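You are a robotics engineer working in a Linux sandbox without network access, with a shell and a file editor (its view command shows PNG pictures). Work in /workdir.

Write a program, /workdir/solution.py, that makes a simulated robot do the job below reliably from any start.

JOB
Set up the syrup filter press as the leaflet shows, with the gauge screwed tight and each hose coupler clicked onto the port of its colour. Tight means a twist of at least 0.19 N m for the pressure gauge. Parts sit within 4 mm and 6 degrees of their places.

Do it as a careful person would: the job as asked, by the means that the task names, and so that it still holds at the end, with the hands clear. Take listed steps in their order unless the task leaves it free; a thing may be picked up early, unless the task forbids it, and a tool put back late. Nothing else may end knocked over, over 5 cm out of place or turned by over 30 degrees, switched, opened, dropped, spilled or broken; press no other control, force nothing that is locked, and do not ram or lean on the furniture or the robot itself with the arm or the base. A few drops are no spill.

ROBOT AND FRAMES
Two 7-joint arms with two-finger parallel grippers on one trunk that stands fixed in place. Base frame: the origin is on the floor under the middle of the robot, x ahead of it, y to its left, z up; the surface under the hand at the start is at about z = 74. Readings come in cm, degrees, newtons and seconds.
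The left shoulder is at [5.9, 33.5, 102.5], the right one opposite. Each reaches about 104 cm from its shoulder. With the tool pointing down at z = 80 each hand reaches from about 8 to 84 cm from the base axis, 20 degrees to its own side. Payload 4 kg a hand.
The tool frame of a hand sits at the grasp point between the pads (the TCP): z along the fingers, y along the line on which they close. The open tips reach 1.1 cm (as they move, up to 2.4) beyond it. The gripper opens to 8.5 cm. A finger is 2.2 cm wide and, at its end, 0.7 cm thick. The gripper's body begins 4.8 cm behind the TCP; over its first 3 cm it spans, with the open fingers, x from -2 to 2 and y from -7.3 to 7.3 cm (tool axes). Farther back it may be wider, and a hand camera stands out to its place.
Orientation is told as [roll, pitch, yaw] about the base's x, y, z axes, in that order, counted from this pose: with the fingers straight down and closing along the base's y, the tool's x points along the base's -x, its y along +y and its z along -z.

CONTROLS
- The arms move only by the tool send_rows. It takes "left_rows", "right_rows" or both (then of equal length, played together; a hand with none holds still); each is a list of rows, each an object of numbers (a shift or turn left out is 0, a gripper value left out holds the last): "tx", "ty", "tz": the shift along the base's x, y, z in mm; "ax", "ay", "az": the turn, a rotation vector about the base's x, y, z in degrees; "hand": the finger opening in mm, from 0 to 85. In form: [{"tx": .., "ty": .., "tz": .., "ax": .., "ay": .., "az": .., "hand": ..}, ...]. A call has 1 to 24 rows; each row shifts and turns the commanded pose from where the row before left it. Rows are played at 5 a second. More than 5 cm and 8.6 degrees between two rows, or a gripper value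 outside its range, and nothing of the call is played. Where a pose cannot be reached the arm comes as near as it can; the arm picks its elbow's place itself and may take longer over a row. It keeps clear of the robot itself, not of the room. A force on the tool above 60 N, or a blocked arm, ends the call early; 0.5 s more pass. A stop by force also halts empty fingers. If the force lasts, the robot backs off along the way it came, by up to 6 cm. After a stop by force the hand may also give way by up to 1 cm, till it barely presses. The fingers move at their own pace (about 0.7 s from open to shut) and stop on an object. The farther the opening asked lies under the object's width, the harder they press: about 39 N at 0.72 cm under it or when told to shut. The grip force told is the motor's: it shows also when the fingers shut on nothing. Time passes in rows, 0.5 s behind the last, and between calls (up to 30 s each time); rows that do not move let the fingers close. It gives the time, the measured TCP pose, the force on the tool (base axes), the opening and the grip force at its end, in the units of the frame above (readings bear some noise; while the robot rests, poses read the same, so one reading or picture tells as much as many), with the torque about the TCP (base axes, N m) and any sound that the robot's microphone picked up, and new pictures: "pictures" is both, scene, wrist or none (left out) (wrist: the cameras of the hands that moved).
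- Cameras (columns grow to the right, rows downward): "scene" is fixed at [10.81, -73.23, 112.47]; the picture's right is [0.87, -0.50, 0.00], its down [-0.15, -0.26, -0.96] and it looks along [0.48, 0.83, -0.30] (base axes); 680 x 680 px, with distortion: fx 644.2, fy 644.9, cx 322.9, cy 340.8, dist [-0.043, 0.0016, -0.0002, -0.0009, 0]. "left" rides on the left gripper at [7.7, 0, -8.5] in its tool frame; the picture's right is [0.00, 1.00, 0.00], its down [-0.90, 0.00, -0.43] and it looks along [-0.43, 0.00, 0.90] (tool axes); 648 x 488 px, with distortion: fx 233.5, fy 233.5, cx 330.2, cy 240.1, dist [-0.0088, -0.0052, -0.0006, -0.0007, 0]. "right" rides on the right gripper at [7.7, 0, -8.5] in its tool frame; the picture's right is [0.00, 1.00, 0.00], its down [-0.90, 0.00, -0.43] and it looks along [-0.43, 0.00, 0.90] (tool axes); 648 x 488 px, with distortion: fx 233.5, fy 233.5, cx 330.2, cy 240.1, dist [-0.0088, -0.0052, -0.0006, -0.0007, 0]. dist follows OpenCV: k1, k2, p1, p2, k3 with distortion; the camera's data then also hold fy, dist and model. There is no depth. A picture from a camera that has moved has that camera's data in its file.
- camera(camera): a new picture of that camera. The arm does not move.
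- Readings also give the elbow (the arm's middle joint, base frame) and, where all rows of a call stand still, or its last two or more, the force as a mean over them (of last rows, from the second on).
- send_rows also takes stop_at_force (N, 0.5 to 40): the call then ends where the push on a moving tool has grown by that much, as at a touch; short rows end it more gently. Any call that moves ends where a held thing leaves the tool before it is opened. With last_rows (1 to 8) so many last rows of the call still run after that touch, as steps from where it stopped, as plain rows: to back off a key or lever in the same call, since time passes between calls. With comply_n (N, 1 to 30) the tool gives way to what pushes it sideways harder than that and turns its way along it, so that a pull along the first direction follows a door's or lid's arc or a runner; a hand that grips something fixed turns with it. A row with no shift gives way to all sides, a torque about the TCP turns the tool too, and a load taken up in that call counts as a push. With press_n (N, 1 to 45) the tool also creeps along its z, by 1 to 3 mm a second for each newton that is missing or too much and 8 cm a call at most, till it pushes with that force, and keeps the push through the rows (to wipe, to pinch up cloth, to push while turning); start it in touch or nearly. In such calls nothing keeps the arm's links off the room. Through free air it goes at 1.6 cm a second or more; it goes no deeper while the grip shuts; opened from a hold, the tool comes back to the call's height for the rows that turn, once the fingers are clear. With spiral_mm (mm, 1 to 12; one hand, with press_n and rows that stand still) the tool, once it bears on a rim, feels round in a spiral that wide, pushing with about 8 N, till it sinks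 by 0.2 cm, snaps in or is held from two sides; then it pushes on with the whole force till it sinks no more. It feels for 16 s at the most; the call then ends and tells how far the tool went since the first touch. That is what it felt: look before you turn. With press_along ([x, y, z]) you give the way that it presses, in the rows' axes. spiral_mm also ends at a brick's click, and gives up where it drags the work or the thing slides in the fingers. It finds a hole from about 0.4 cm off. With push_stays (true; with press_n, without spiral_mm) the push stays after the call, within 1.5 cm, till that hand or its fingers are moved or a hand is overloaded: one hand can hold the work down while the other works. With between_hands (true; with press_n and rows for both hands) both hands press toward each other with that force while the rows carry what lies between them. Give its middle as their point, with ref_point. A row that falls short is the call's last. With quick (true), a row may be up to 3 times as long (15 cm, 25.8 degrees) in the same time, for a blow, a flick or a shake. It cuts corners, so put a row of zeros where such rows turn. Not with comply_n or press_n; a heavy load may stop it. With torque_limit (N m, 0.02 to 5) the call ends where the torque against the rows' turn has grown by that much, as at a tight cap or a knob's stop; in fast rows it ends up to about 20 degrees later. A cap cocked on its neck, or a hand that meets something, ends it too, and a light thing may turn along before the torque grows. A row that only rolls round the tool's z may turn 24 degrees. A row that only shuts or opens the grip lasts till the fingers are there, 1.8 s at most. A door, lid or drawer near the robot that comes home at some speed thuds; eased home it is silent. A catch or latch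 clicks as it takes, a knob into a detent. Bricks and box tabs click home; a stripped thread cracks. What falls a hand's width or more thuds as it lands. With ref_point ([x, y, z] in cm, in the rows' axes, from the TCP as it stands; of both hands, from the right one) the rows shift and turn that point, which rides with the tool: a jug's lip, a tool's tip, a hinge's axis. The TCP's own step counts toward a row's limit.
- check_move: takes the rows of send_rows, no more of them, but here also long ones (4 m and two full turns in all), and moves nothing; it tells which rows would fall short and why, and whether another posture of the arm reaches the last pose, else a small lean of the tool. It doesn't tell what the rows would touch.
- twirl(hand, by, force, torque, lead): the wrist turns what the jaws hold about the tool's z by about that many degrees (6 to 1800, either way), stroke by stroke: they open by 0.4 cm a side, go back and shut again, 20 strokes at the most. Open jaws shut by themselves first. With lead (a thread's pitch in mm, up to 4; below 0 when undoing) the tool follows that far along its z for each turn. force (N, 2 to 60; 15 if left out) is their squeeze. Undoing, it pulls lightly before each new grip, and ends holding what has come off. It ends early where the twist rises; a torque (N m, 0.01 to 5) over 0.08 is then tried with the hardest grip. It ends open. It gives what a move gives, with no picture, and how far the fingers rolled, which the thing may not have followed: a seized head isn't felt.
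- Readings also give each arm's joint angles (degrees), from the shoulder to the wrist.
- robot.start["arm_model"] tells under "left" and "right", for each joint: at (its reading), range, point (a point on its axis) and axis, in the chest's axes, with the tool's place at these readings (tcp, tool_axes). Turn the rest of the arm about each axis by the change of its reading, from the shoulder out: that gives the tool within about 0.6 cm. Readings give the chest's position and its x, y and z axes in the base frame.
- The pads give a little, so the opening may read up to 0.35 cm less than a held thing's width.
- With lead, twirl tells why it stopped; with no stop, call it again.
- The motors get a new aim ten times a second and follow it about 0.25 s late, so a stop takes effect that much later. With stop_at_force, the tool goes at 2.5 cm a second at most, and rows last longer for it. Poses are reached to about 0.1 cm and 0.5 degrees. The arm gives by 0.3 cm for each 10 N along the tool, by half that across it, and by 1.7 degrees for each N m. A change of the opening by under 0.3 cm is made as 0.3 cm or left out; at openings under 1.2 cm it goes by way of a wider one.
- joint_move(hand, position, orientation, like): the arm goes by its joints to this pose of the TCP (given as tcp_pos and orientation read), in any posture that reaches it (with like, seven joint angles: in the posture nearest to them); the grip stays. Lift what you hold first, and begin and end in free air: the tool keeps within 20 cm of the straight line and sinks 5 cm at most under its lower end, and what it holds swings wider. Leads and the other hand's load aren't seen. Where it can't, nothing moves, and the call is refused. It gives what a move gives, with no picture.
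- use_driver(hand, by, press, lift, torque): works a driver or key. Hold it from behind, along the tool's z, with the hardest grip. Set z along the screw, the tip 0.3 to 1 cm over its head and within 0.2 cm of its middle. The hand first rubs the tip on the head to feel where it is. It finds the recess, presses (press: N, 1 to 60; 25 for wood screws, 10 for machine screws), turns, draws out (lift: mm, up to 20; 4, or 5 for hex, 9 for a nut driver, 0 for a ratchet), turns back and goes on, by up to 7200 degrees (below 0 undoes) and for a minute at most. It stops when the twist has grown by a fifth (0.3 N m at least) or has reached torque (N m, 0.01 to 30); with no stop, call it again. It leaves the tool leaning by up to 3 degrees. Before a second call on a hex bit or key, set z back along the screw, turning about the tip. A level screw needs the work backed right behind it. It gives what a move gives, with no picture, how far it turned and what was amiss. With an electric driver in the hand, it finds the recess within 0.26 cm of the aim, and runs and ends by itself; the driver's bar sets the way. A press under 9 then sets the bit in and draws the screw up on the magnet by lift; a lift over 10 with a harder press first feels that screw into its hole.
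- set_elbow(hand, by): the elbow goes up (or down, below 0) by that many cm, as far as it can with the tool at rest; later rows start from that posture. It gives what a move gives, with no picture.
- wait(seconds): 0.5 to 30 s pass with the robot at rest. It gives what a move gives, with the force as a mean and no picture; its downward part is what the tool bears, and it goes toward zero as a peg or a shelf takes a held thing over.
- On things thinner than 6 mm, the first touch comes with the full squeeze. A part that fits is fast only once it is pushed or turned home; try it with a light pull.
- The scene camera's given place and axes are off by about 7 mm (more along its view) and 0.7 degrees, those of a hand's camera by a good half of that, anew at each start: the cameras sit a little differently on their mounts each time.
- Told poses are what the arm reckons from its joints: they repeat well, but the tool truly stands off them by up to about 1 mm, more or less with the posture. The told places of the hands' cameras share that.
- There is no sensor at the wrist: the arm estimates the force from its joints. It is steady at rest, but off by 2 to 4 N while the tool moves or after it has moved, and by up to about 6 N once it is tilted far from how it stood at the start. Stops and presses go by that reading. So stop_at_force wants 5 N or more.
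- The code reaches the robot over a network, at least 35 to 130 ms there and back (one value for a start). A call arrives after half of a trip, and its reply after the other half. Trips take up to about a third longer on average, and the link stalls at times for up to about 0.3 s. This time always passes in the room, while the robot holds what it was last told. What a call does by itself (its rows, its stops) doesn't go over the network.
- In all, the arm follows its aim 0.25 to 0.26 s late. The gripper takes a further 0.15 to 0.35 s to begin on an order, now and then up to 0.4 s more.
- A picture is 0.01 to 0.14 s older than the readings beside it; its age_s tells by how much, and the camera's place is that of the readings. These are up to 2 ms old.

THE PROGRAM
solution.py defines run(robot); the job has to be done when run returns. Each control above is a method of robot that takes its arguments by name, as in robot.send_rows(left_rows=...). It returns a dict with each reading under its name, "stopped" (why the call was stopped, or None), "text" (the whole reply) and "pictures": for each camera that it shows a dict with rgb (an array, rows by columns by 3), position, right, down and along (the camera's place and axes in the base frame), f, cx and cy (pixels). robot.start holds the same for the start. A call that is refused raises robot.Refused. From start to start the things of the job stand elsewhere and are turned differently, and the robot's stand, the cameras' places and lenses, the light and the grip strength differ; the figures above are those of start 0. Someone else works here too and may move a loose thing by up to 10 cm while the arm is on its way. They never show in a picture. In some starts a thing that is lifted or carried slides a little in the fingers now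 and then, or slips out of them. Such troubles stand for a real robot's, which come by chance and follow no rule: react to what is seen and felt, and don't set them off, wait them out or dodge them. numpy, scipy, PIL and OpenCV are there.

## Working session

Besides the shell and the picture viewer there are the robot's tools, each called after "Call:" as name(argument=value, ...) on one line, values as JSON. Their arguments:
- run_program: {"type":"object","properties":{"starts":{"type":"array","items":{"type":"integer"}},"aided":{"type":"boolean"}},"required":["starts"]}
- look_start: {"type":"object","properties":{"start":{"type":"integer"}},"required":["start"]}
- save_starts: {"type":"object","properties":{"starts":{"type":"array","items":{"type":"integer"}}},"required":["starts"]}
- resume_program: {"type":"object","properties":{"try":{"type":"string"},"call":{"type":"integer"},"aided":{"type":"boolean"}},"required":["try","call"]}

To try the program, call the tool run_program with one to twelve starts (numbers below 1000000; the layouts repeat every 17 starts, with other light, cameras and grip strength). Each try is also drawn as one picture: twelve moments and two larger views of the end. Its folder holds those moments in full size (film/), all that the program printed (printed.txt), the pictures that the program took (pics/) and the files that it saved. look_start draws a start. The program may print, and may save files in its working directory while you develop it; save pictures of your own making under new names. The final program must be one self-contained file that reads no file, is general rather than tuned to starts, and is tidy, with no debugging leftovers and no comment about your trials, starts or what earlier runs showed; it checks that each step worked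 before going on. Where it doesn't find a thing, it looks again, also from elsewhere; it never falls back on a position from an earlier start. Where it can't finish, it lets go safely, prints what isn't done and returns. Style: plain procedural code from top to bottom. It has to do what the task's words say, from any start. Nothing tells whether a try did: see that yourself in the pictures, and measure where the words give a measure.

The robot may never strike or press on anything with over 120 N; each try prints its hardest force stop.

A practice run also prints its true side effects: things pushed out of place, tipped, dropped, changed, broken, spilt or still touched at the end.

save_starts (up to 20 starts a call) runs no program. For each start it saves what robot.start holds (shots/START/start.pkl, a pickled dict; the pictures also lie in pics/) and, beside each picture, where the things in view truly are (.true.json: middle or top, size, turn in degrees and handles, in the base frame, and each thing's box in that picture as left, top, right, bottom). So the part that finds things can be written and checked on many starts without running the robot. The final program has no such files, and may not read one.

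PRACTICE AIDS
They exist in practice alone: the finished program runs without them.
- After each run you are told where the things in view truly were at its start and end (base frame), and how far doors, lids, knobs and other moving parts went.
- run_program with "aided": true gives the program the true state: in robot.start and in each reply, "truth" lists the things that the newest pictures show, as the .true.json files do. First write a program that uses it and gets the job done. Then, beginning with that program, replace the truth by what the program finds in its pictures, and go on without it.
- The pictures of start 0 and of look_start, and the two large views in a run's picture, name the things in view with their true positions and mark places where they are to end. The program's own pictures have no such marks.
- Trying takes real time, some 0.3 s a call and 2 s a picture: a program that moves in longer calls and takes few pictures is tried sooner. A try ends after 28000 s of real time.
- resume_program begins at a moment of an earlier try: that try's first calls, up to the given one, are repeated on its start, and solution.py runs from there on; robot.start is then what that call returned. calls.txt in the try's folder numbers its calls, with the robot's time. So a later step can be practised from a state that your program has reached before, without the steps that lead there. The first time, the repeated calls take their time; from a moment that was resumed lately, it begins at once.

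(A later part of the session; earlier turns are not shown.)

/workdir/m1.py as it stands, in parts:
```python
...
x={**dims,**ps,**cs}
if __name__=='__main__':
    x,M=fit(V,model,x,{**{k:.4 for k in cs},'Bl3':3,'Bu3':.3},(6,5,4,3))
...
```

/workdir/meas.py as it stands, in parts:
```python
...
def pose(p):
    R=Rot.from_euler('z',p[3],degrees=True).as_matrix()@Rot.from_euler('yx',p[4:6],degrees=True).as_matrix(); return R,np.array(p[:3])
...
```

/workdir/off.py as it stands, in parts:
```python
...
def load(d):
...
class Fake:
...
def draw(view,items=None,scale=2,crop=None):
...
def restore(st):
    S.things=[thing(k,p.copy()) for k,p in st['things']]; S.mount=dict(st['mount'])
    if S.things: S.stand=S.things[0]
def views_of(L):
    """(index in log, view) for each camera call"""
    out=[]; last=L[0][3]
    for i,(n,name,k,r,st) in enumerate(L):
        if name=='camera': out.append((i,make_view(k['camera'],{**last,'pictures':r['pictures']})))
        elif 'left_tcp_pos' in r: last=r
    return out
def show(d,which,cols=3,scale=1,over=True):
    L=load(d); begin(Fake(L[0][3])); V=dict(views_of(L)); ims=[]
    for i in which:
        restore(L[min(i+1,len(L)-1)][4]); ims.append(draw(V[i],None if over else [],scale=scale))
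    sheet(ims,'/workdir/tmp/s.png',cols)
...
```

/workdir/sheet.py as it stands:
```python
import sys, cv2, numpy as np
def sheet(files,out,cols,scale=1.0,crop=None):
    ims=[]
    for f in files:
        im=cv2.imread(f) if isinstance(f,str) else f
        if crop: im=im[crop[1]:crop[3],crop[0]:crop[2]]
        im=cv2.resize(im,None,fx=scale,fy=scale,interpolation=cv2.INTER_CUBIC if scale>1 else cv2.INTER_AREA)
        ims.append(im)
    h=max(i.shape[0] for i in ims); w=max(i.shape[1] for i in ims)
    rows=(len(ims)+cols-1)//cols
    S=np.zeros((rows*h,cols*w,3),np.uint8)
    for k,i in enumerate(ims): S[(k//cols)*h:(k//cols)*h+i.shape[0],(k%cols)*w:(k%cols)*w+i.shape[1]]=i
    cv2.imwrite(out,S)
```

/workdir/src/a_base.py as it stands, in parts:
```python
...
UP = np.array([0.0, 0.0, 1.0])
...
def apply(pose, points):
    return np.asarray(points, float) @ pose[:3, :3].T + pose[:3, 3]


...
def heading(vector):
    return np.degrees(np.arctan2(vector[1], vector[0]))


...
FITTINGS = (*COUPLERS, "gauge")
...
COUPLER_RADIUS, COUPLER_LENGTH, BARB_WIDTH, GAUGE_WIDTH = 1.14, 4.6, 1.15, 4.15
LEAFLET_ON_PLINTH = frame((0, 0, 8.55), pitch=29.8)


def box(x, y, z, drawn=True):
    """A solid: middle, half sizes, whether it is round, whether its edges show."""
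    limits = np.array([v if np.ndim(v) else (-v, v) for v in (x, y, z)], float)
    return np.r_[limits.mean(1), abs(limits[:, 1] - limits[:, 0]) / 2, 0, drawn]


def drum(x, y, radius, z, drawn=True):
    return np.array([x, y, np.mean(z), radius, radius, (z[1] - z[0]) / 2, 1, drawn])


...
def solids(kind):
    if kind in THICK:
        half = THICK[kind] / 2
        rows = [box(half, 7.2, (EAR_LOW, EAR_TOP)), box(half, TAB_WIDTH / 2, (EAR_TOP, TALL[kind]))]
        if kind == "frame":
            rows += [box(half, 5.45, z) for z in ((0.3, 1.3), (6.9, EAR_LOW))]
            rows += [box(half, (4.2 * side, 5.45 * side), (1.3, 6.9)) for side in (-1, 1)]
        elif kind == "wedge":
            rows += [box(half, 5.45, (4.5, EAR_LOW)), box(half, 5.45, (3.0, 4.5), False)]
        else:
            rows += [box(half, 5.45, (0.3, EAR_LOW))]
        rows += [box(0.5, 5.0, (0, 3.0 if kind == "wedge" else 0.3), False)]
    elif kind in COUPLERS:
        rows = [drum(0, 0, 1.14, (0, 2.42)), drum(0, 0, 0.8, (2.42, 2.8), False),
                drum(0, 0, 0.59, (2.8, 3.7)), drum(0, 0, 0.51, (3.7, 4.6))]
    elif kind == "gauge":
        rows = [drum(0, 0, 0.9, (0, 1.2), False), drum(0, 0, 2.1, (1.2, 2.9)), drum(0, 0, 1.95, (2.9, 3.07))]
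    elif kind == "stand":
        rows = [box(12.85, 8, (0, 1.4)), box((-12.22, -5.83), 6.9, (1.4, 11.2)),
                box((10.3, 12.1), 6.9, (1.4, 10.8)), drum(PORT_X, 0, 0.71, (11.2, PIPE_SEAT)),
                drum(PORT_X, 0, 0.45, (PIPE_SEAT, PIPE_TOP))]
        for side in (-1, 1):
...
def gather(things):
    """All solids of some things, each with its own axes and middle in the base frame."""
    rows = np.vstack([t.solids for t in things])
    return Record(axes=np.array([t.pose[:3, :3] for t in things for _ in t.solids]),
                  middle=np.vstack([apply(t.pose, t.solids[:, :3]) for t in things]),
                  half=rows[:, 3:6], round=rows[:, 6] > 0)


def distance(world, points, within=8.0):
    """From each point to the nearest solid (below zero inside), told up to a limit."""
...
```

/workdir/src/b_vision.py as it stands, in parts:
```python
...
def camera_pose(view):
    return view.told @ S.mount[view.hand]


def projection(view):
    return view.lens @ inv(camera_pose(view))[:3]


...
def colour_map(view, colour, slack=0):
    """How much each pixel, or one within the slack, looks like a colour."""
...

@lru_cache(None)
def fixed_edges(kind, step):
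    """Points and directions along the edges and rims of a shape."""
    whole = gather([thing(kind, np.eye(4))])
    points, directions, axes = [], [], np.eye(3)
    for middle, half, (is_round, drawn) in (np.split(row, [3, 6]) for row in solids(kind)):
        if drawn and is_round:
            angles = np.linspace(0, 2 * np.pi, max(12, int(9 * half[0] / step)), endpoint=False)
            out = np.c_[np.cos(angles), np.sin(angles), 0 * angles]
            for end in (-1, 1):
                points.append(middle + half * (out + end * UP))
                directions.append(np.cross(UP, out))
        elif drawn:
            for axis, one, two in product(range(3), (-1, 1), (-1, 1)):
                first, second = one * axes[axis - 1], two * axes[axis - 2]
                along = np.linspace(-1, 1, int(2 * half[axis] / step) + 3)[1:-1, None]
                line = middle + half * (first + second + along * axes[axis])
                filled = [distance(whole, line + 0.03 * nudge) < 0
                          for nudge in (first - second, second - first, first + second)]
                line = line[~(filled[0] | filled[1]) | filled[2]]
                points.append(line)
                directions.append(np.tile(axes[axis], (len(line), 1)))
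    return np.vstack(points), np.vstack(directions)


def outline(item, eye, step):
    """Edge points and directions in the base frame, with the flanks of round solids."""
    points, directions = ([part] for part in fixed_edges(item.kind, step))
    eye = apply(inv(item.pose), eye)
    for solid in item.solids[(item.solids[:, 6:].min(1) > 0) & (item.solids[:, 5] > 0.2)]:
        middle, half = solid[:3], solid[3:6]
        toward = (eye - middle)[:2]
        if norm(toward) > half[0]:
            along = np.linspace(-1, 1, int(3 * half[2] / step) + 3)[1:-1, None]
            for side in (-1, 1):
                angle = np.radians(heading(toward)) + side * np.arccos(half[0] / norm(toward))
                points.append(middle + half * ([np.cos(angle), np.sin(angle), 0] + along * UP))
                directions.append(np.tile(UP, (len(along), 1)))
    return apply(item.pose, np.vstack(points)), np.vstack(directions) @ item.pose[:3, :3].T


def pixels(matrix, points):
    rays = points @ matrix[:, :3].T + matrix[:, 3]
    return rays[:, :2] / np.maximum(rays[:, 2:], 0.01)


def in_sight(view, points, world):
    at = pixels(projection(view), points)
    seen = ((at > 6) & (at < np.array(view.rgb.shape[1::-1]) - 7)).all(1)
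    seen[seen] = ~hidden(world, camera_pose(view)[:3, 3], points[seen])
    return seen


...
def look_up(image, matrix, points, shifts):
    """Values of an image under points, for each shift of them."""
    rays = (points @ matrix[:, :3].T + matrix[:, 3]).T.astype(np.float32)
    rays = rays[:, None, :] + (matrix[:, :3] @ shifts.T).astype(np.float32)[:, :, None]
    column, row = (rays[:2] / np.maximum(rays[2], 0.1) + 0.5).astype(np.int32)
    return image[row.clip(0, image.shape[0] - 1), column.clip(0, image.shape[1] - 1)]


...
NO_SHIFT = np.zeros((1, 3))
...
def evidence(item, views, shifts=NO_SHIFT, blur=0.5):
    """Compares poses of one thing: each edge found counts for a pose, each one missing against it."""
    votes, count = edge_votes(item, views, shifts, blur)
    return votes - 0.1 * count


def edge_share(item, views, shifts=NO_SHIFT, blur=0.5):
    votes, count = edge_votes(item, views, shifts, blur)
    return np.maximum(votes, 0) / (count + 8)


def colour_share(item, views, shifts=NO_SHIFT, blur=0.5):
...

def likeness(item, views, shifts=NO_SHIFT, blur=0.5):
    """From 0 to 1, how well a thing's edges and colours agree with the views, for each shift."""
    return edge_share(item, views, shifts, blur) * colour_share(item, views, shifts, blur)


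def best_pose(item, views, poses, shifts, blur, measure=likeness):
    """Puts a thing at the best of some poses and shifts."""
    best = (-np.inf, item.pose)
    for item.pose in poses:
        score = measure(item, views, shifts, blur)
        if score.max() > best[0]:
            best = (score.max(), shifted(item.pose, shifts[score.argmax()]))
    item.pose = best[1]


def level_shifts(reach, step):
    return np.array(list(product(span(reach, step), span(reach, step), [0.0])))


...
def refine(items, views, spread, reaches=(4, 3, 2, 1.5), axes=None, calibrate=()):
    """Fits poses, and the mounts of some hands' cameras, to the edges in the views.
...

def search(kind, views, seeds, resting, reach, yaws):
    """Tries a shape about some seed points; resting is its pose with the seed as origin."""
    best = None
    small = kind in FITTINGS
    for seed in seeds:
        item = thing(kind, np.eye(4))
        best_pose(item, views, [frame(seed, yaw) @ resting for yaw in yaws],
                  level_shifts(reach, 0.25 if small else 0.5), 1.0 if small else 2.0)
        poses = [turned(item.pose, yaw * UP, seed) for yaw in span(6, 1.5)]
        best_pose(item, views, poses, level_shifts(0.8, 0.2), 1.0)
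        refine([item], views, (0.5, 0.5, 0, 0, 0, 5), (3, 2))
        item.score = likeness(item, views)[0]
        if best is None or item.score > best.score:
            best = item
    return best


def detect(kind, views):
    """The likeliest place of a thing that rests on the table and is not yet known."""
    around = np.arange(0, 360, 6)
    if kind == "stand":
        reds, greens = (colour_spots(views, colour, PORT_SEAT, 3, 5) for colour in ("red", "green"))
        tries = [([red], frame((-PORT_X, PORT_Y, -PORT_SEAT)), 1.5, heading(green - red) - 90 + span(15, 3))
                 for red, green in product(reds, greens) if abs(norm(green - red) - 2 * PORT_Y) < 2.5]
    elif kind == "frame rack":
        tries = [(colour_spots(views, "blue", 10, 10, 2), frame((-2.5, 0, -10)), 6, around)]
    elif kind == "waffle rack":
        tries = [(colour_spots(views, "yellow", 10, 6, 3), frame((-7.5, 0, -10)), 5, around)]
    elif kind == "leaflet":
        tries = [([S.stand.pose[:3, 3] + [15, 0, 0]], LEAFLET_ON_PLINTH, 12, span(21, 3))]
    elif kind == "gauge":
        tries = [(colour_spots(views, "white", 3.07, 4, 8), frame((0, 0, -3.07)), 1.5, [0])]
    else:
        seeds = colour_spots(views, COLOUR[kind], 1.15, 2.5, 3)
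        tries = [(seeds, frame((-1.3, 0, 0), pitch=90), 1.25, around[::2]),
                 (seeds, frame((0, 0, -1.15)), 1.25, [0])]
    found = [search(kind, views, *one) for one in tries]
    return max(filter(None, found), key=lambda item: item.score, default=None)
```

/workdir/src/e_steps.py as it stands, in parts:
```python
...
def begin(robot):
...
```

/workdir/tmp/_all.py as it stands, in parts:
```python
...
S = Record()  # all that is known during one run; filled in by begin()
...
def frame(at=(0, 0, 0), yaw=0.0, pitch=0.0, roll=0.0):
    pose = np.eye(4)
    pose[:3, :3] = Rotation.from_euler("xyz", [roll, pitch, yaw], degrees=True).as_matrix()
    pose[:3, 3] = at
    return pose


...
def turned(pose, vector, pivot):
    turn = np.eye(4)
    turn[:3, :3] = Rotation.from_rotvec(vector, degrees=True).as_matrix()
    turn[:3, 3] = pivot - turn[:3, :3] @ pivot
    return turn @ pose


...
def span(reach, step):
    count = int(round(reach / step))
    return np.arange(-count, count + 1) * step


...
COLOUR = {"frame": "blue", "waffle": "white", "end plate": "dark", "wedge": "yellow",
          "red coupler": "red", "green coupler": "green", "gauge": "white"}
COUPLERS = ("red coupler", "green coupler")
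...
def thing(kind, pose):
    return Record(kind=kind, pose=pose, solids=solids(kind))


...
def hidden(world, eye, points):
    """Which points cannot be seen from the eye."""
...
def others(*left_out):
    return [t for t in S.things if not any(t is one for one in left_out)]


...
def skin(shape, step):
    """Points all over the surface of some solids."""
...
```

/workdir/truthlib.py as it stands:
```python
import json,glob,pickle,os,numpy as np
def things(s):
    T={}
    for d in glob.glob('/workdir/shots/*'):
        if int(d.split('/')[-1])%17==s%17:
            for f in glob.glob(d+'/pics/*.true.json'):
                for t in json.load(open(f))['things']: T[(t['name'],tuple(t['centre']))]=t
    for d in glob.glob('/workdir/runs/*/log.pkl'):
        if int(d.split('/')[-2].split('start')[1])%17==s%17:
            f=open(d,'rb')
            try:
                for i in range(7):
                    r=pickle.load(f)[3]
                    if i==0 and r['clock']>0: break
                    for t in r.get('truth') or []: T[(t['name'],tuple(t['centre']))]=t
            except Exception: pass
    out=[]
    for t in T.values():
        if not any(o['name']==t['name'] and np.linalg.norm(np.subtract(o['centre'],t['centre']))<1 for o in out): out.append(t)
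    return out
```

```bash
cd /workdir; ./pr 013 "^[a-z]|mounts|short|stopped" | grep -v "^first"; ./py - <<'E'
from off import *
ims=[]
for d,c in (('013_start5',(51.6,-23,75)),('013_start16',(57.7,26.8,75)),('013_start12',(80.8,-17.3,75))):
    L=load(d); begin(Fake(L[0][3])); restore(L[-1][4])
    V=sorted(views_of(L),key=lambda iv:norm(iv[1].told[:3,3]-c))[:3]
    for i,v in V: ims.append(draw(v,None,2,(np.array(c),260)))
sheet(ims,'tmp/s.png',3)
E
```

```text
   mounts [ 0.38 -0.04 -0.27 -0.43  0.46  0.3 ] [ 0.48 -0.32  0.68  0.02 -0.    0.05]
second stand [ 67.99   0.44  87.5    0.    -0.   -87.05] edge 0.68 col 1.0 err [ 0.09 -0.06 -0.  ] true yaw -87.0 tilt 0
second frame rack [ 71.35  35.57  76.5   -0.    -0.   -66.88] edge 0.67 col 1.0 err [ 0.15 -0.03  0.  ] true yaw -67.0 tilt 0
second waffle rack [ 69.34 -30.29  76.5    0.     0.   -66.46] edge 0.63 col 1.0 err [ -1.86 -65.89  -0.  ] true yaw -67.0 tilt 0
second leaflet [83.01 -0.43 84.54 -1.82 29.74  3.51] edge 0.58 col 1.0
second plinth [81.91 -0.15 76.29 -0.   -0.    3.88] edge 0.69 col 1.0
   mounts [ 0.38 -0.03 -0.28 -0.44  0.46  0.26] [ 0.47 -0.3   0.65  0.04  0.01  0.03]
glimpse red coupler [ 80.65 -17.21  75.15 -88.52  16.28  79.58] edge 0.25 col 0.98 err [-0.15  0.09  0.05] true yaw 86.0 tilt 90
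   mounts [ 0.38 -0.03 -0.28 -0.44  0.46  0.26] [ 0.47 -0.3   0.65  0.04  0.01  0.03]
glimpse green coupler [ 55.17  -2.49  75.15  62.69  64.58 -44.15] edge 0.34 col 1.0 err [0.17 0.01 0.05] true yaw -44.0 tilt 90
   mounts [ 0.38 -0.03 -0.28 -0.44  0.46  0.26] [ 0.47 -0.3   0.65  0.04  0.01  0.03]
glimpse gauge [56.13 19.47 75.54  0.   -0.    6.  ] edge 0.76 col 1.0 err [0.23 0.07 0.04] true yaw 122.0 tilt 0
   mounts [ 0.38 -0.03 -0.28 -0.44  0.46  0.26] [ 0.47 -0.3   0.65  0.04  0.01  0.03]
found red coupler [ 81.91 -18.39  75.15  10.18  89.42  -6.49] edge 0.4 col 1.0 err [ 1.11 -1.09  0.05] true yaw 86.0 tilt 90
track red coupler [ 81.92 -18.45  75.15  13.06  89.05  -8.34] edge 0.42 col 1.0 err [ 1.12 -1.15  0.05] true yaw 86.0 tilt 90
found green coupler [ 55.08  -2.47  75.15  63.14  64.14 -44.55] edge 0.36 col 1.0 err [0.08 0.03 0.05] true yaw -44.0 tilt 90
track green coupler [ 55.1   -2.56  75.15  63.21  64.06 -44.62] edge 0.35 col 1.0 err [ 0.1  -0.06  0.05] true yaw -44.0 tilt 90
found gauge [56.12 19.39 75.54 -0.   -0.    4.5 ] edge 0.84 col 1.0 err [ 0.22 -0.01  0.04] true yaw 122.0 tilt 0
track gauge [56.15 19.44 75.53 -0.   -0.    1.5 ] edge 0.74 col 1.0 err [0.25 0.04 0.03] true yaw 122.0 tilt 0
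cpu 16 wall 94
   mounts [ 0.64  0.31  0.24 -0.09 -0.03  0.  ] [ 0.29  0.16 -0.55 -0.22  0.05  0.32]
second stand [ 49.05  45.71  87.5   -0.    -0.   -87.31] edge 0.69 col 1.0 err [ 0.05  0.01 -0.  ] true yaw -87.0 tilt 0
second frame rack [  55.01   81.12   76.5     0.     -0.   -106.07] edge 0.69 col 1.0 err [0.11 0.12 0.  ] true yaw -106.0 tilt 0
second waffle rack [  46.05   13.31   76.5    -0.     -0.   -111.81] edge 0.65 col 1.0 err [ 0.05  0.01 -0.  ] true yaw -112.0 tilt 0
second leaflet [61.82 45.68 84.54  0.89 29.79 -1.7 ] edge 0.6 col 1.0
second plinth [60.99 45.67 76.29 -0.   -0.   -1.4 ] edge 0.69 col 1.0
   mounts [ 0.67  0.19  0.25 -0.25 -0.05  0.  ] [ 0.25  0.24 -0.56 -0.11  0.09  0.28]
glimpse red coupler [39.79 28.25 75.15  6.16 89.79 -3.93] edge 0.2 col 1.0 err [ 0.09 -0.35  0.05] true yaw 9.0 tilt 90
   mounts [ 0.67  0.19  0.25 -0.25 -0.05  0.  ] [ 0.25  0.24 -0.56 -0.11  0.09  0.28]
glimpse green coupler [  57.85   26.84   75.15   83.67  -33.16 -111.62] edge 0.25 col 1.0 err [0.15 0.04 0.05] true yaw -113.0 tilt 90
   mounts [ 0.67  0.19  0.25 -0.25 -0.05  0.  ] [ 0.25  0.24 -0.56 -0.11  0.09  0.28]
glimpse gauge [35.53 40.29 75.54 -0.    0.    3.  ] edge 0.77 col 1.0 err [0.13 0.09 0.04] true yaw 42.0 tilt 0
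   mounts [ 0.67  0.19  0.25 -0.25 -0.05  0.  ] [ 0.25  0.24 -0.56 -0.11  0.09  0.28]
found red coupler [38.86 28.51 76.29 -0.   -0.   -0.  ] edge 0.35 col 1.0 err [-0.84 -0.09  1.19] true yaw 9.0 tilt 90
track red coupler [38.87 28.67 76.29 -0.   -0.    9.  ] edge 0.3 col 1.0 err [-0.83  0.07  1.19] true yaw 9.0 tilt 90
found green coupler [ 58.89  28.55  75.15 -74.08  51.11  55.39] edge 0.31 col 1.0 err [1.19 1.75 0.05] true yaw -113.0 tilt 90
track green coupler [ 58.88  28.55  75.15 -74.27  50.83  55.61] edge 0.31 col 1.0 err [1.18 1.75 0.05] true yaw -113.0 tilt 90
found gauge [35.6  40.22 75.53  0.    0.   -1.5 ] edge 0.83 col 1.0 err [0.2  0.02 0.03] true yaw 42.0 tilt 0
track gauge [35.57 40.15 75.53  0.    0.    1.5 ] edge 0.75 col 1.0 err [ 0.17 -0.05  0.03] true yaw 42.0 tilt 0
cpu 16 wall 89
   mounts [-0.13 -0.1   0.29 -0.18  0.41  0.17] [ 0.29 -0.06  0.3   0.08 -0.02  0.06]
second stand [ 44.45  -6.66  87.5    0.     0.   -93.22] edge 0.68 col 1.0 err [-0.05 -0.06  0.  ] true yaw -93.0 tilt 0
second frame rack [  51.05   24.82   76.5     0.     -0.   -113.91] edge 0.63 col 1.0 err [0.05 0.02 0.  ] true yaw -114.0 tilt 0
second waffle rack [  45.91  -41.5    76.5    -0.     -0.   -118.77] edge 0.64 col 1.0 err [ 0.01 -0.   -0.  ] true yaw -119.0 tilt 0
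second leaflet [56.57 -8.32 84.54  1.36 29.77 -2.61] edge 0.82 col 1.0
second plinth [55.46 -8.26 76.29  0.   -0.   -2.62] edge 0.66 col 1.0
   mounts [-0.13 -0.14  0.31 -0.23  0.41  0.17] [ 0.3  -0.15  0.29 -0.04 -0.03  0.06]
glimpse red coupler [ 28.52 -19.76  75.15  -1.91 -89.98 178.78] edge 0.41 col 1.0 err [-0.08  0.04  0.05] true yaw 180.0 tilt 90
   mounts [-0.13 -0.14  0.31 -0.23  0.41  0.17] [ 0.3  -0.15  0.29 -0.04 -0.03  0.06]
glimpse green coupler [ 53.68 -23.24  75.15   9.7   89.48  -6.19] edge 0.24 col 1.0 err [ 2.08 -0.24  0.05] true yaw 175.0 tilt 90
   mounts [-0.13 -0.14  0.31 -0.23  0.41  0.17] [ 0.3  -0.15  0.29 -0.04 -0.03  0.06]
glimpse gauge [31.6  -3.97 75.54 -0.    0.   -6.  ] edge 0.79 col 1.0 err [0.   0.03 0.04] true yaw 140.0 tilt 0
   mounts [-0.13 -0.14  0.31 -0.23  0.41  0.17] [ 0.3  -0.15  0.29 -0.04 -0.03  0.06]
found red coupler [ 28.56 -19.78  75.15  -1.79 -89.98 178.86] edge 0.42 col 1.0 err [-0.04  0.02  0.05] true yaw 180.0 tilt 90
track red coupler [ 28.49 -19.86  75.15  -1.64 -89.99 178.96] edge 0.46 col 1.0 err [-0.11 -0.06  0.05] true yaw 180.0 tilt 90
found green coupler [ 52.15 -23.28  76.29  -0.     0.    -6.  ] edge 0.21 col 1.0 err [ 0.55 -0.28  1.19] true yaw 175.0 tilt 90
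track green coupler [ 52.58 -23.31  76.29  -0.     0.     3.  ] edge 0.12 col 0.93 err [ 0.98 -0.31  1.19] true yaw 175.0 tilt 90
found green coupler [ 53.79 -23.24  75.15   7.03  89.72  -4.48] edge 0.35 col 1.0 err [ 2.19 -0.24  0.05] true yaw 175.0 tilt 90
track green coupler [ 53.81 -23.28  75.15  13.71  88.95  -8.76] edge 0.35 col 1.0 err [ 2.21 -0.28  0.05] true yaw 175.0 tilt 90
found gauge [31.61 -3.99 75.54 -0.   -0.   -1.5 ] edge 0.85 col 1.0 err [0.01 0.01 0.04] true yaw 140.0 tilt 0
track gauge [31.71 -4.03 75.53 -0.   -0.    1.5 ] edge 0.69 col 1.0 err [ 0.11 -0.03  0.03] true yaw 140.0 tilt 0
cpu 17 wall 99
```

View /workdir/tmp/s.png

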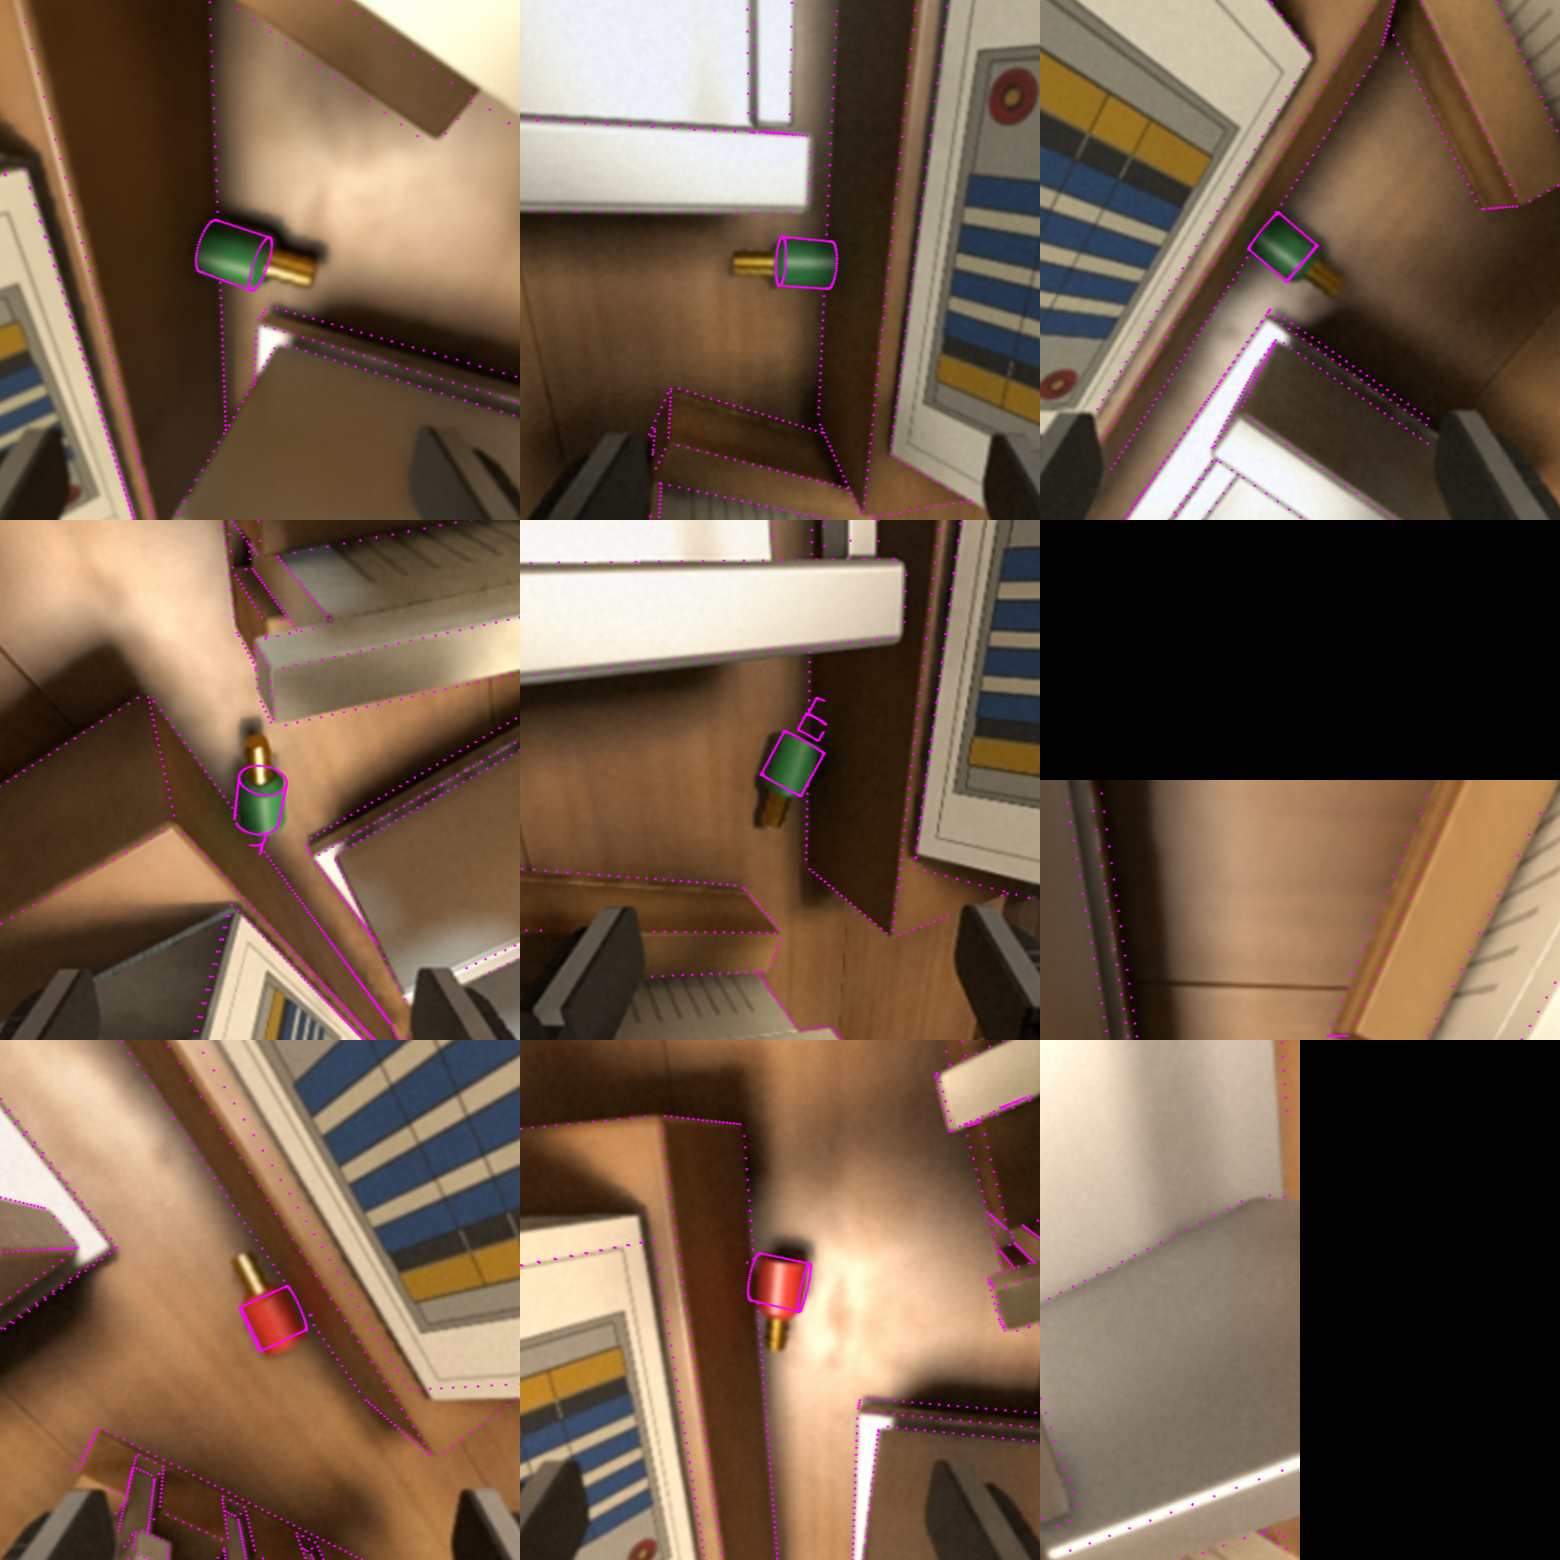

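```bash
cd /workdir && cat > tmp/t1.py <<'E'
from off import *
ims=[]
for d in ('013_start5','013_start16','013_start12'):
    L=load(d); begin(Fake(L[0][3])); restore(L[-1][4]); S.things=[t for t in S.things if t.kind not in COUPLERS]
    T={}
    for e in L:
        for t in e[3].get('truth') or []:
            if 'coupler' in t['name']: T[tuple(t['centre'])]=t
    for t in T.values():
        c=np.array(t['centre']); it=thing('red coupler',frame((*c[:2],75.14),t['yaw'])@frame((-2.3,0,0),0,90))
        i,v=min(views_of(L),key=lambda iv:norm(iv[1].told[:3,3]-c))
        refine([it],[v],(.2,.2,0,0,0,2),(2,2,1.5)); print(edge_share(it,[v]),t['size'] if 'size' in t else t)
        ims.append(draw(v,[],7,(c,190))); ims.append(draw(v,[it],7,(c,190)))
sheet(ims,'tmp/s.png',4)
E
./py tmp/t1.py
```

```text
[0.46] [2.3, 2.3, 4.6]
[0.27] [2.3, 2.3, 4.6]
[0.28] [2.3, 2.3, 4.6]
[0.4] [2.3, 2.3, 4.6]
[0.17] [2.3, 2.3, 4.6]
[0.34] [2.3, 2.3, 4.6]
```

View /workdir/tmp/s.png

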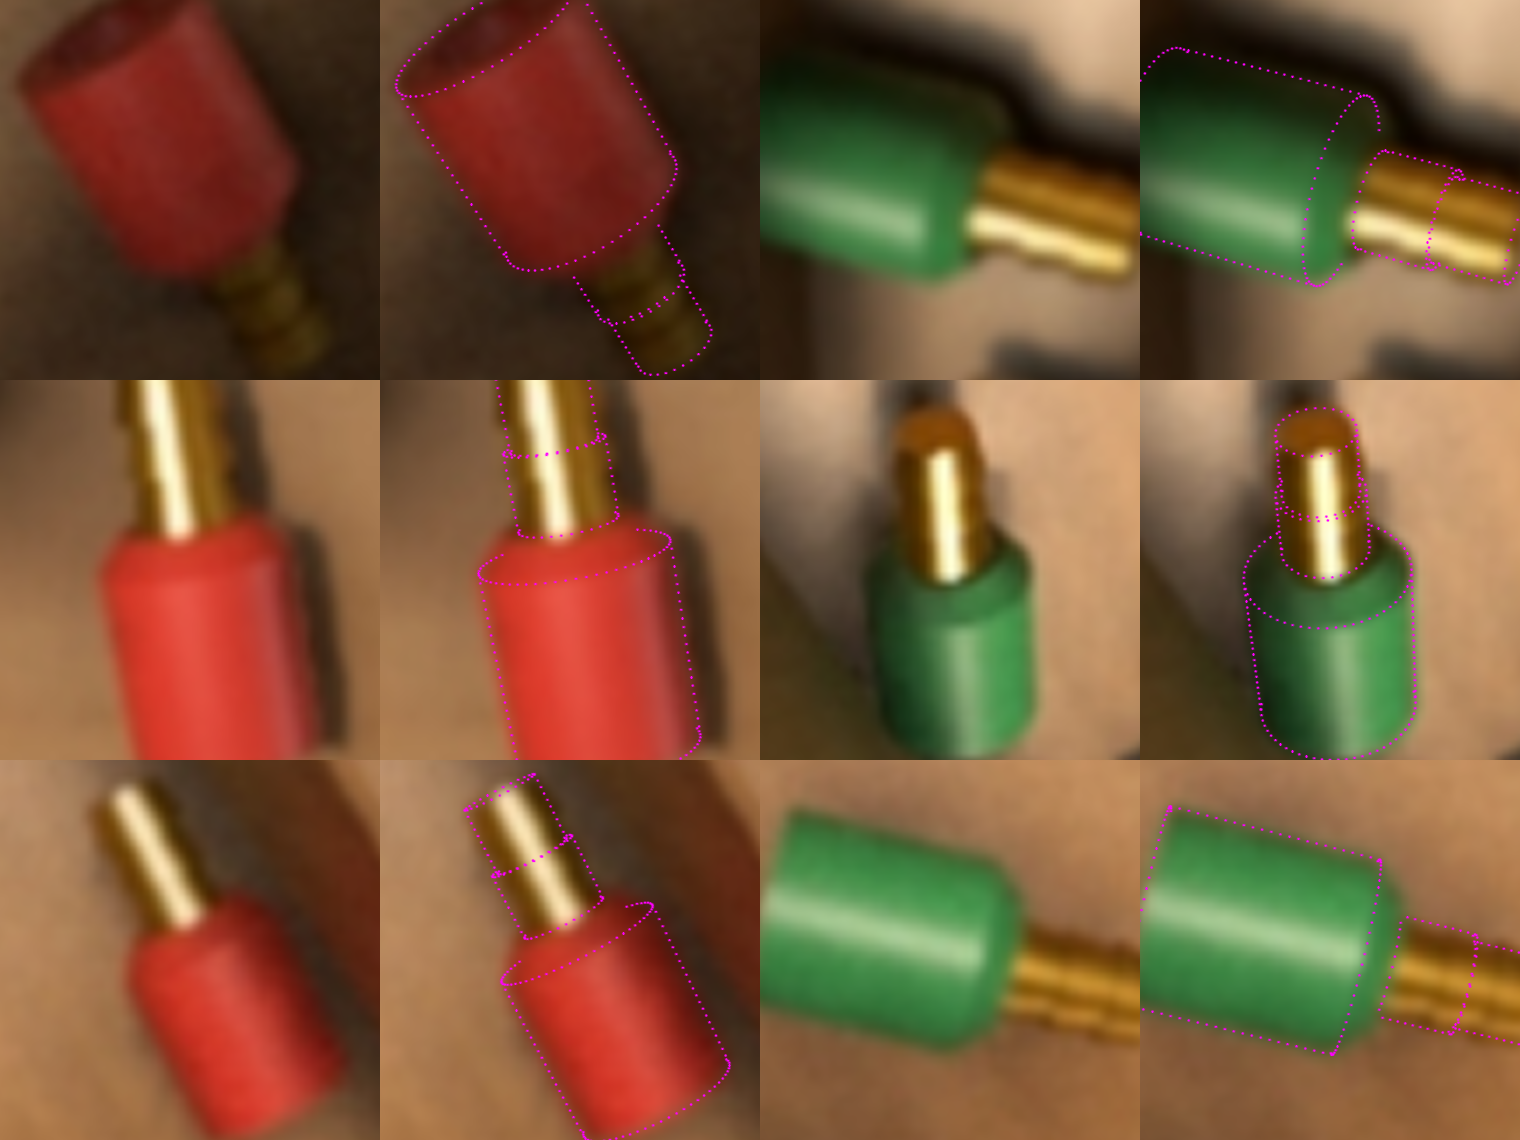

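```bash
cd /workdir && python - <<'E'
p='src/a_base.py'; s=open(p).read()
a=s.index("        rows = [drum(0, 0, 1.14, (0, 2.42))"); b=s.index('    elif kind == "gauge":\n        rows')
s=s[:a]+'''        rows = [drum(0, 0, 1.14, (0, 2.38), SMOOTH), drum(0, 0, 0.8, (2.38, 2.78), SMOOTH),
                drum(0, 0, 0.55, (2.78, 4.6))]
'''+s[b:]
s=s.replace('''def box(x, y, z, drawn=True):
    """A solid: middle, half sizes, whether it is round, whether its edges show."""''','''UNSEEN, SMOOTH, SHARP = range(3)  # which edges of a solid show: none, its silhouette, or all


def box(x, y, z, drawn=SHARP):
    """A solid: middle, half sizes, whether it is round, which of its edges show."""''')
s=s.replace("def drum(x, y, radius, z, drawn=True)","def drum(x, y, radius, z, drawn=SHARP)").replace("), False)","), UNSEEN)")
s=s.replace("pitch=29.8)\n\n\nUNSEEN","pitch=29.8)\nUNSEEN")
open(p,'w').write(s)
p='src/b_vision.py'; s=open(p).read()
a=s.index("@lru_cache(None)\ndef fixed_edges"); b=s.index("def pixels(")
s=s[:a]+'''@lru_cache(None)
def box_edges(kind, step):
    """Points and directions along the edges of a shape's boxes."""
    whole, axes, edges = gather([thing(kind, np.eye(4))]), np.eye(3), [np.zeros((0, 6))]
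    for middle, half, (is_round, drawn) in (np.split(row, [3, 6]) for row in solids(kind)):
        for axis, one, two in product(range(3), (-1, 1), (-1, 1)) if drawn and not is_round else ():
            first, second = one * axes[axis - 1], two * axes[axis - 2]
            along = np.linspace(-1, 1, int(2 * half[axis] / step) + 3)[1:-1, None]
            line = middle + half * (first + second + along * axes[axis])
            filled = [distance(whole, line + 0.03 * nudge) < 0
                      for nudge in (first - second, second - first, first + second)]
            line = line[~(filled[0] | filled[1]) | filled[2]]
            edges.append(np.c_[line, np.tile(axes[axis], (len(line), 1))])
    return np.vstack(edges)


def drum_edges(solid, eye, step):
    """Points and directions along the rims of a drum, and along its flanks as an eye sees them."""
    middle, half, edges = solid[:3], solid[3:6], []
    angles = np.linspace(0, 2 * np.pi, max(12, int(8 * half[0] / step)), endpoint=False)
    out, eye = np.c_[np.cos(angles), np.sin(angles), 0 * angles], eye - middle
    for end in (-1, 1):
        shown = (solid[7] == SHARP) | ((out @ eye > half[0]) != (end * eye[2] > half[2]))
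        edges.append(np.c_[middle + half * (out + end * UP), -out[:, 1], out[:, 0], 0 * angles][shown])
    along = np.linspace(-1, 1, int(3 * half[2] / step) + 3)[1:-1, None]
    for side in (-1, 1) if norm(eye[:2]) > half[0] and half[2] > 0.25 else ():
        angle = np.radians(heading(eye)) + side * np.arccos(half[0] / norm(eye[:2]))
        flank = middle + half * ([np.cos(angle), np.sin(angle), 0] + along * UP)
        edges.append(np.c_[flank, np.tile(UP, (len(flank), 1))])
    return np.vstack(edges)


def outline(item, eye, step):
    """Edge points and directions of a thing, in the base frame."""
    eye = apply(inv(item.pose), eye)
    edges = np.vstack([box_edges(item.kind, step), *[drum_edges(row, eye, step) for row in item.solids if row[6] * row[7]]])
    return apply(item.pose, edges[:, :3]), edges[:, 3:] @ item.pose[:3, :3].T


'''+s[b:]
open(p,'w').write(s)
E
cat > t_small.py <<'E'
from off import *
def cases(runs):
    for d in runs:
        L=load(d); begin(Fake(L[0][3])); restore(L[-1][4]); S.things=[t for t in S.things if t.kind not in FITTINGS]
        T={}
        for e in L:
            for t in e[3].get('truth') or []:
                if 'coupler' in t['name']: T[tuple(t['centre'])]=t
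        V=views_of(L)
        for t in T.values():
            c=np.array(t['centre']); P=frame((*c[:2],75.14),t['yaw'])@frame((-2.3,0,0),0,90)
            kind=max(COUPLERS,key=lambda k:colour_share(thing(k,P),[v for _,v in V])[0])
            for i,v in V:
                pts=apply(P,[(-.6,0,z) for z in (0.2,1,2,3,4.4)])
                if in_sight(v,pts,gather(S.things+[v.gripper])).all() and norm(v.told[:3,3]-c)<45: yield d,i,v,kind,P
if __name__=='__main__':
    bad=n=0; t0=time.time(); ims=[]
    for d,i,v,kind,P in cases(sys.argv[1:]):
        it=detect(kind,[v]); tr=thing(kind,P); refine([tr],[v],(.2,.2,0,0,0,2),(2,2,1.5))
        e=norm(apply(it.pose,2.3*UP)-apply(P,2.3*UP)); a=np.degrees(np.arccos(min(1,it.pose[:3,2]@P[:3,2]))); n+=1; b=e>.5 or a>12; bad+=b
        print(d,i,kind[:3],round(norm(v.told[:3,3]-P[:3,3])),'err',round(e,2),round(a),'score',round(it.score,2),'| found',edge_share(it,[v]),evidence(it,[v]),'true',edge_share(tr,[v]),evidence(tr,[v]),'BAD'*int(b))
        if b: ims.append(draw(v,[it],7,(apply(P,2.3*UP),190)))
    print(bad,'of',n,round(time.time()-t0),'s')
    if ims: sheet(ims[:12],'tmp/s.png',4)
E
./py t_small.py 013_start5 013_start12 013_start16
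```

```text
013_start5 21 red 36 err 0.08 2 score 0.56 | found [0.56] [56.11] true [0.57] [56.72] 
013_start5 24 red 19 err 0.14 1 score 0.52 | found [0.52] [49.44] true [0.5] [46.88] 
013_start5 39 red 44 err 0.11 2 score 0.63 | found [0.63] [60.54] true [0.63] [60.31] 
013_start5 50 red 42 err 0.45 17 score 0.32 | found [0.32] [27.27] true [0.3] [30.84] BAD
013_start5 11 gre 41 err 2.13 170 score 0.25 | found [0.26] [12.91] true [0.26] [21.93] BAD
013_start5 21 gre 41 err 2.24 178 score 0.38 | found [0.38] [21.57] true [0.42] [43.35] BAD
013_start5 27 gre 36 err 2.25 179 score 0.48 | found [0.48] [28.05] true [0.47] [43.1] BAD
013_start5 33 gre 21 err 0.13 2 score 0.39 | found [0.39] [39.58] true [0.38] [38.9] 
013_start5 39 gre 37 err 2.26 178 score 0.38 | found [0.38] [25.21] true [0.41] [40.76] BAD
013_start5 44 gre 23 err 1.31 111 score 0.26 | found [0.26] [19.2] true [0.32] [33.31] BAD
013_start5 47 gre 23 err 2.23 179 score 0.4 | found [0.4] [23.04] true [0.36] [36.43] BAD
013_start12 11 red 39 err 0.13 0 score 0.55 | found [0.55] [53.49] true [0.56] [53.98] 
013_start12 22 red 36 err 0.12 0 score 0.41 | found [0.41] [37.11] true [0.39] [34.93] 
013_start12 29 red 23 err 0.15 1 score 0.5 | found [0.5] [47.74] true [0.5] [47.41] 
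013_start12 32 red 24 err 0.07 5 score 0.35 | found [0.35] [34.41] true [0.34] [33.1] 
013_start12 35 gre 36 err 0.1 0 score 0.53 | found [0.53] [51.63] true [0.52] [51.34] 
013_start12 38 gre 19 err 0.13 1 score 0.53 | found [0.53] [53.42] true [0.53] [53.22] 
013_start12 47 gre 33 err 0.19 3 score 0.55 | found [0.55] [48.59] true [0.52] [47.77] 
013_start16 11 red 39 err 1.2 15 score 0.24 | found [0.29] [20.74] true [0.28] [21.36] BAD
013_start16 20 red 36 err 1.61 90 score 0.42 | found [0.42] [46.42] true [0.31] [28.79] BAD
013_start16 23 red 21 err 0.2 7 score 0.44 | found [0.44] [45.38] true [0.43] [44.92] 
013_start16 26 red 45 err 0.14 2 score 0.41 | found [0.41] [42.17] true [0.4] [40.47] 
013_start16 36 red 23 err 2.36 179 score 0.35 | found [0.35] [16.78] true [0.37] [33.78] BAD
013_start16 42 red 38 err 2.13 179 score 0.35 | found [0.35] [30.39] true [0.35] [34.88] BAD
013_start16 11 gre 41 err 2.26 175 score 0.46 | found [0.46] [37.07] true [0.42] [41.99] BAD
013_start16 20 gre 38 err 1.91 180 score 0.38 | found [0.38] [26.42] true [0.35] [34.97] BAD
013_start16 26 gre 36 err 0.16 0 score 0.44 | found [0.44] [32.16] true [0.45] [33.07] 
013_start16 32 gre 24 err 2.23 179 score 0.39 | found [0.39] [31.41] true [0.45] [47.99] BAD
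013_start16 36 gre 23 err 0.22 5 score 0.37 | found [0.37] [33.12] true [0.39] [35.5] 
14 of 29 6 s
```

```bash
cd /workdir && python - <<'E'
p='src/b_vision.py'; s=open(p).read()
a=s.index("def likeness("); b=s.index("def best_pose(")
s=s[:a]+'''def spill(item, views, shifts=NO_SHIFT):
    """The share of a coupler's near surroundings that show its colour; none where its pose is right."""
    if item.kind not in COUPLERS:
        return np.zeros(len(shifts))
    halo = apply(item.pose, skin([drum(0, 0, 1.45, (-0.3, 2.7)), drum(0, 0, 0.8, (2.7, 3.1))], 0.6))
    total, count = 0, 1
    for view in views:
        eye = camera_pose(view)[:3, 3]
        body = gather([Record(pose=item.pose, solids=item.solids[:2] + [0, 0, 0, 0.15, 0.15, 0.15, 0, 0])])
        beside = halo[~hidden(body, eye, 2 * halo - eye)]
        total += look_up(colour_map(view, COLOUR[item.kind]), projection(view), beside, shifts).sum(1)
        count += len(beside)
    return total / count


def likeness(item, views, shifts=NO_SHIFT, blur=0.5):
    """How strongly the edges and colours in the views speak for a thing's pose, for each shift."""
    return (np.maximum(evidence(item, views, shifts, blur), 0) * colour_share(item, views, shifts, blur)
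            * (1 - spill(item, views, shifts)) ** 4)


def likeness_if_free(item, views, shifts=NO_SHIFT, blur=0.5):
    """The likeness, or none where the thing would lie inside of another one."""
    core = apply(item.pose, item.solids[:, :3]) + shifts[:, None]
    room = distance(gather(others(item)), core.reshape(-1, 3), 2.0).reshape(len(shifts), -1)
    return likeness(item, views, shifts, blur) * (room > 0.4 * item.solids[:, 3:6].min(1)).all(1)


'''+s[b:]
a=s.index("def search("); b=s.index("def detect(")
s=s[:a]+'''def search(kind, views, seeds, resting, reach, yaws):
    """Yields a shape's best fit about each seed point; resting is its pose with the seed as origin."""
    step, blur, measure = (0.25, 1.0, likeness_if_free) if kind in FITTINGS else (0.5, 2.0, likeness)
    for seed in seeds:
        item = thing(kind, np.eye(4))
        best_pose(item, views, [frame(seed, yaw) @ resting for yaw in yaws], level_shifts(reach, step), blur, measure)
        poses = [turned(item.pose, yaw * UP, seed) for yaw in span(6, 1.5)]
        best_pose(item, views, poses, level_shifts(0.8, 0.2), 1.0, measure)
        refine([item], views, (0.5, 0.5, 0, 0, 0, 5), (3, 2))
        item.likeness = measure(item, views)[0]
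        item.score = edge_share(item, views)[0] * colour_share(item, views)[0]
        yield item


'''+s[b:]
s=s.replace('''    found = [search(kind, views, *one) for one in tries]
    return max(filter(None, found), key=lambda item: item.score, default=None)''','''    found = [item for one in tries for item in search(kind, views, *one)]
    return max(found, key=lambda item: item.likeness * item.score, default=None)''')
open(p,'w').write(s)
E
./py t_small.py 013_start5 013_start12 013_start16 | grep -E "BAD| of "; cat t_detect.py
```

```text
013_start16 11 gre 41 err 2.26 175 score 0.46 | found [0.46] [37.07] true [0.42] [41.99] BAD
1 of 29 7 s
from off import *
ims=[]
for d in sys.argv[1:]:
    L=load(d); s=int(d.split('start')[-1])
    begin(Fake(L[0][3]))
    views=[make_view(h,L[0][3]) for h in HANDS]
    for n,name,k,r,st in L:
        if name=='camera': views.append(make_view(k['camera'],{**last,'pictures':r['pictures']}))
        elif 'left_tcp_pos' in r: last=r
    print('==',s)
    for kind in ('stand','frame rack','waffle rack','leaflet','gauge')+COUPLERS:
        t=time.time(); it=detect(kind,views)
        if it is None: print(kind,None); continue
        S.things.append(it)
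        if kind=='stand': S.stand=it
        if kind=='waffle rack':
            refine(S.things,views,(0.7,0.7,0,0,0,3),(14,8,5,3,2,1.5),calibrate=HANDS)
            print([ (to_numbers(i.pose), likeness(i,views)) for i in S.things])
            print([difference(np.eye(4),S.mount[h]) for h in HANDS])
        print(kind,round(it.score,2),to_numbers(it.pose),round(time.time()-t,1))
    for t in truthlib.things(s):
        if t['name'] not in('filter frame','waffle plate','end plate','closing wedge'): print('    ',t['name'],t['centre'],t['yaw'])
    ims+=[draw(v,scale=1.5)[130:600] for v in views[2:]]
sheet(ims,'tmp/s.png',2)
```

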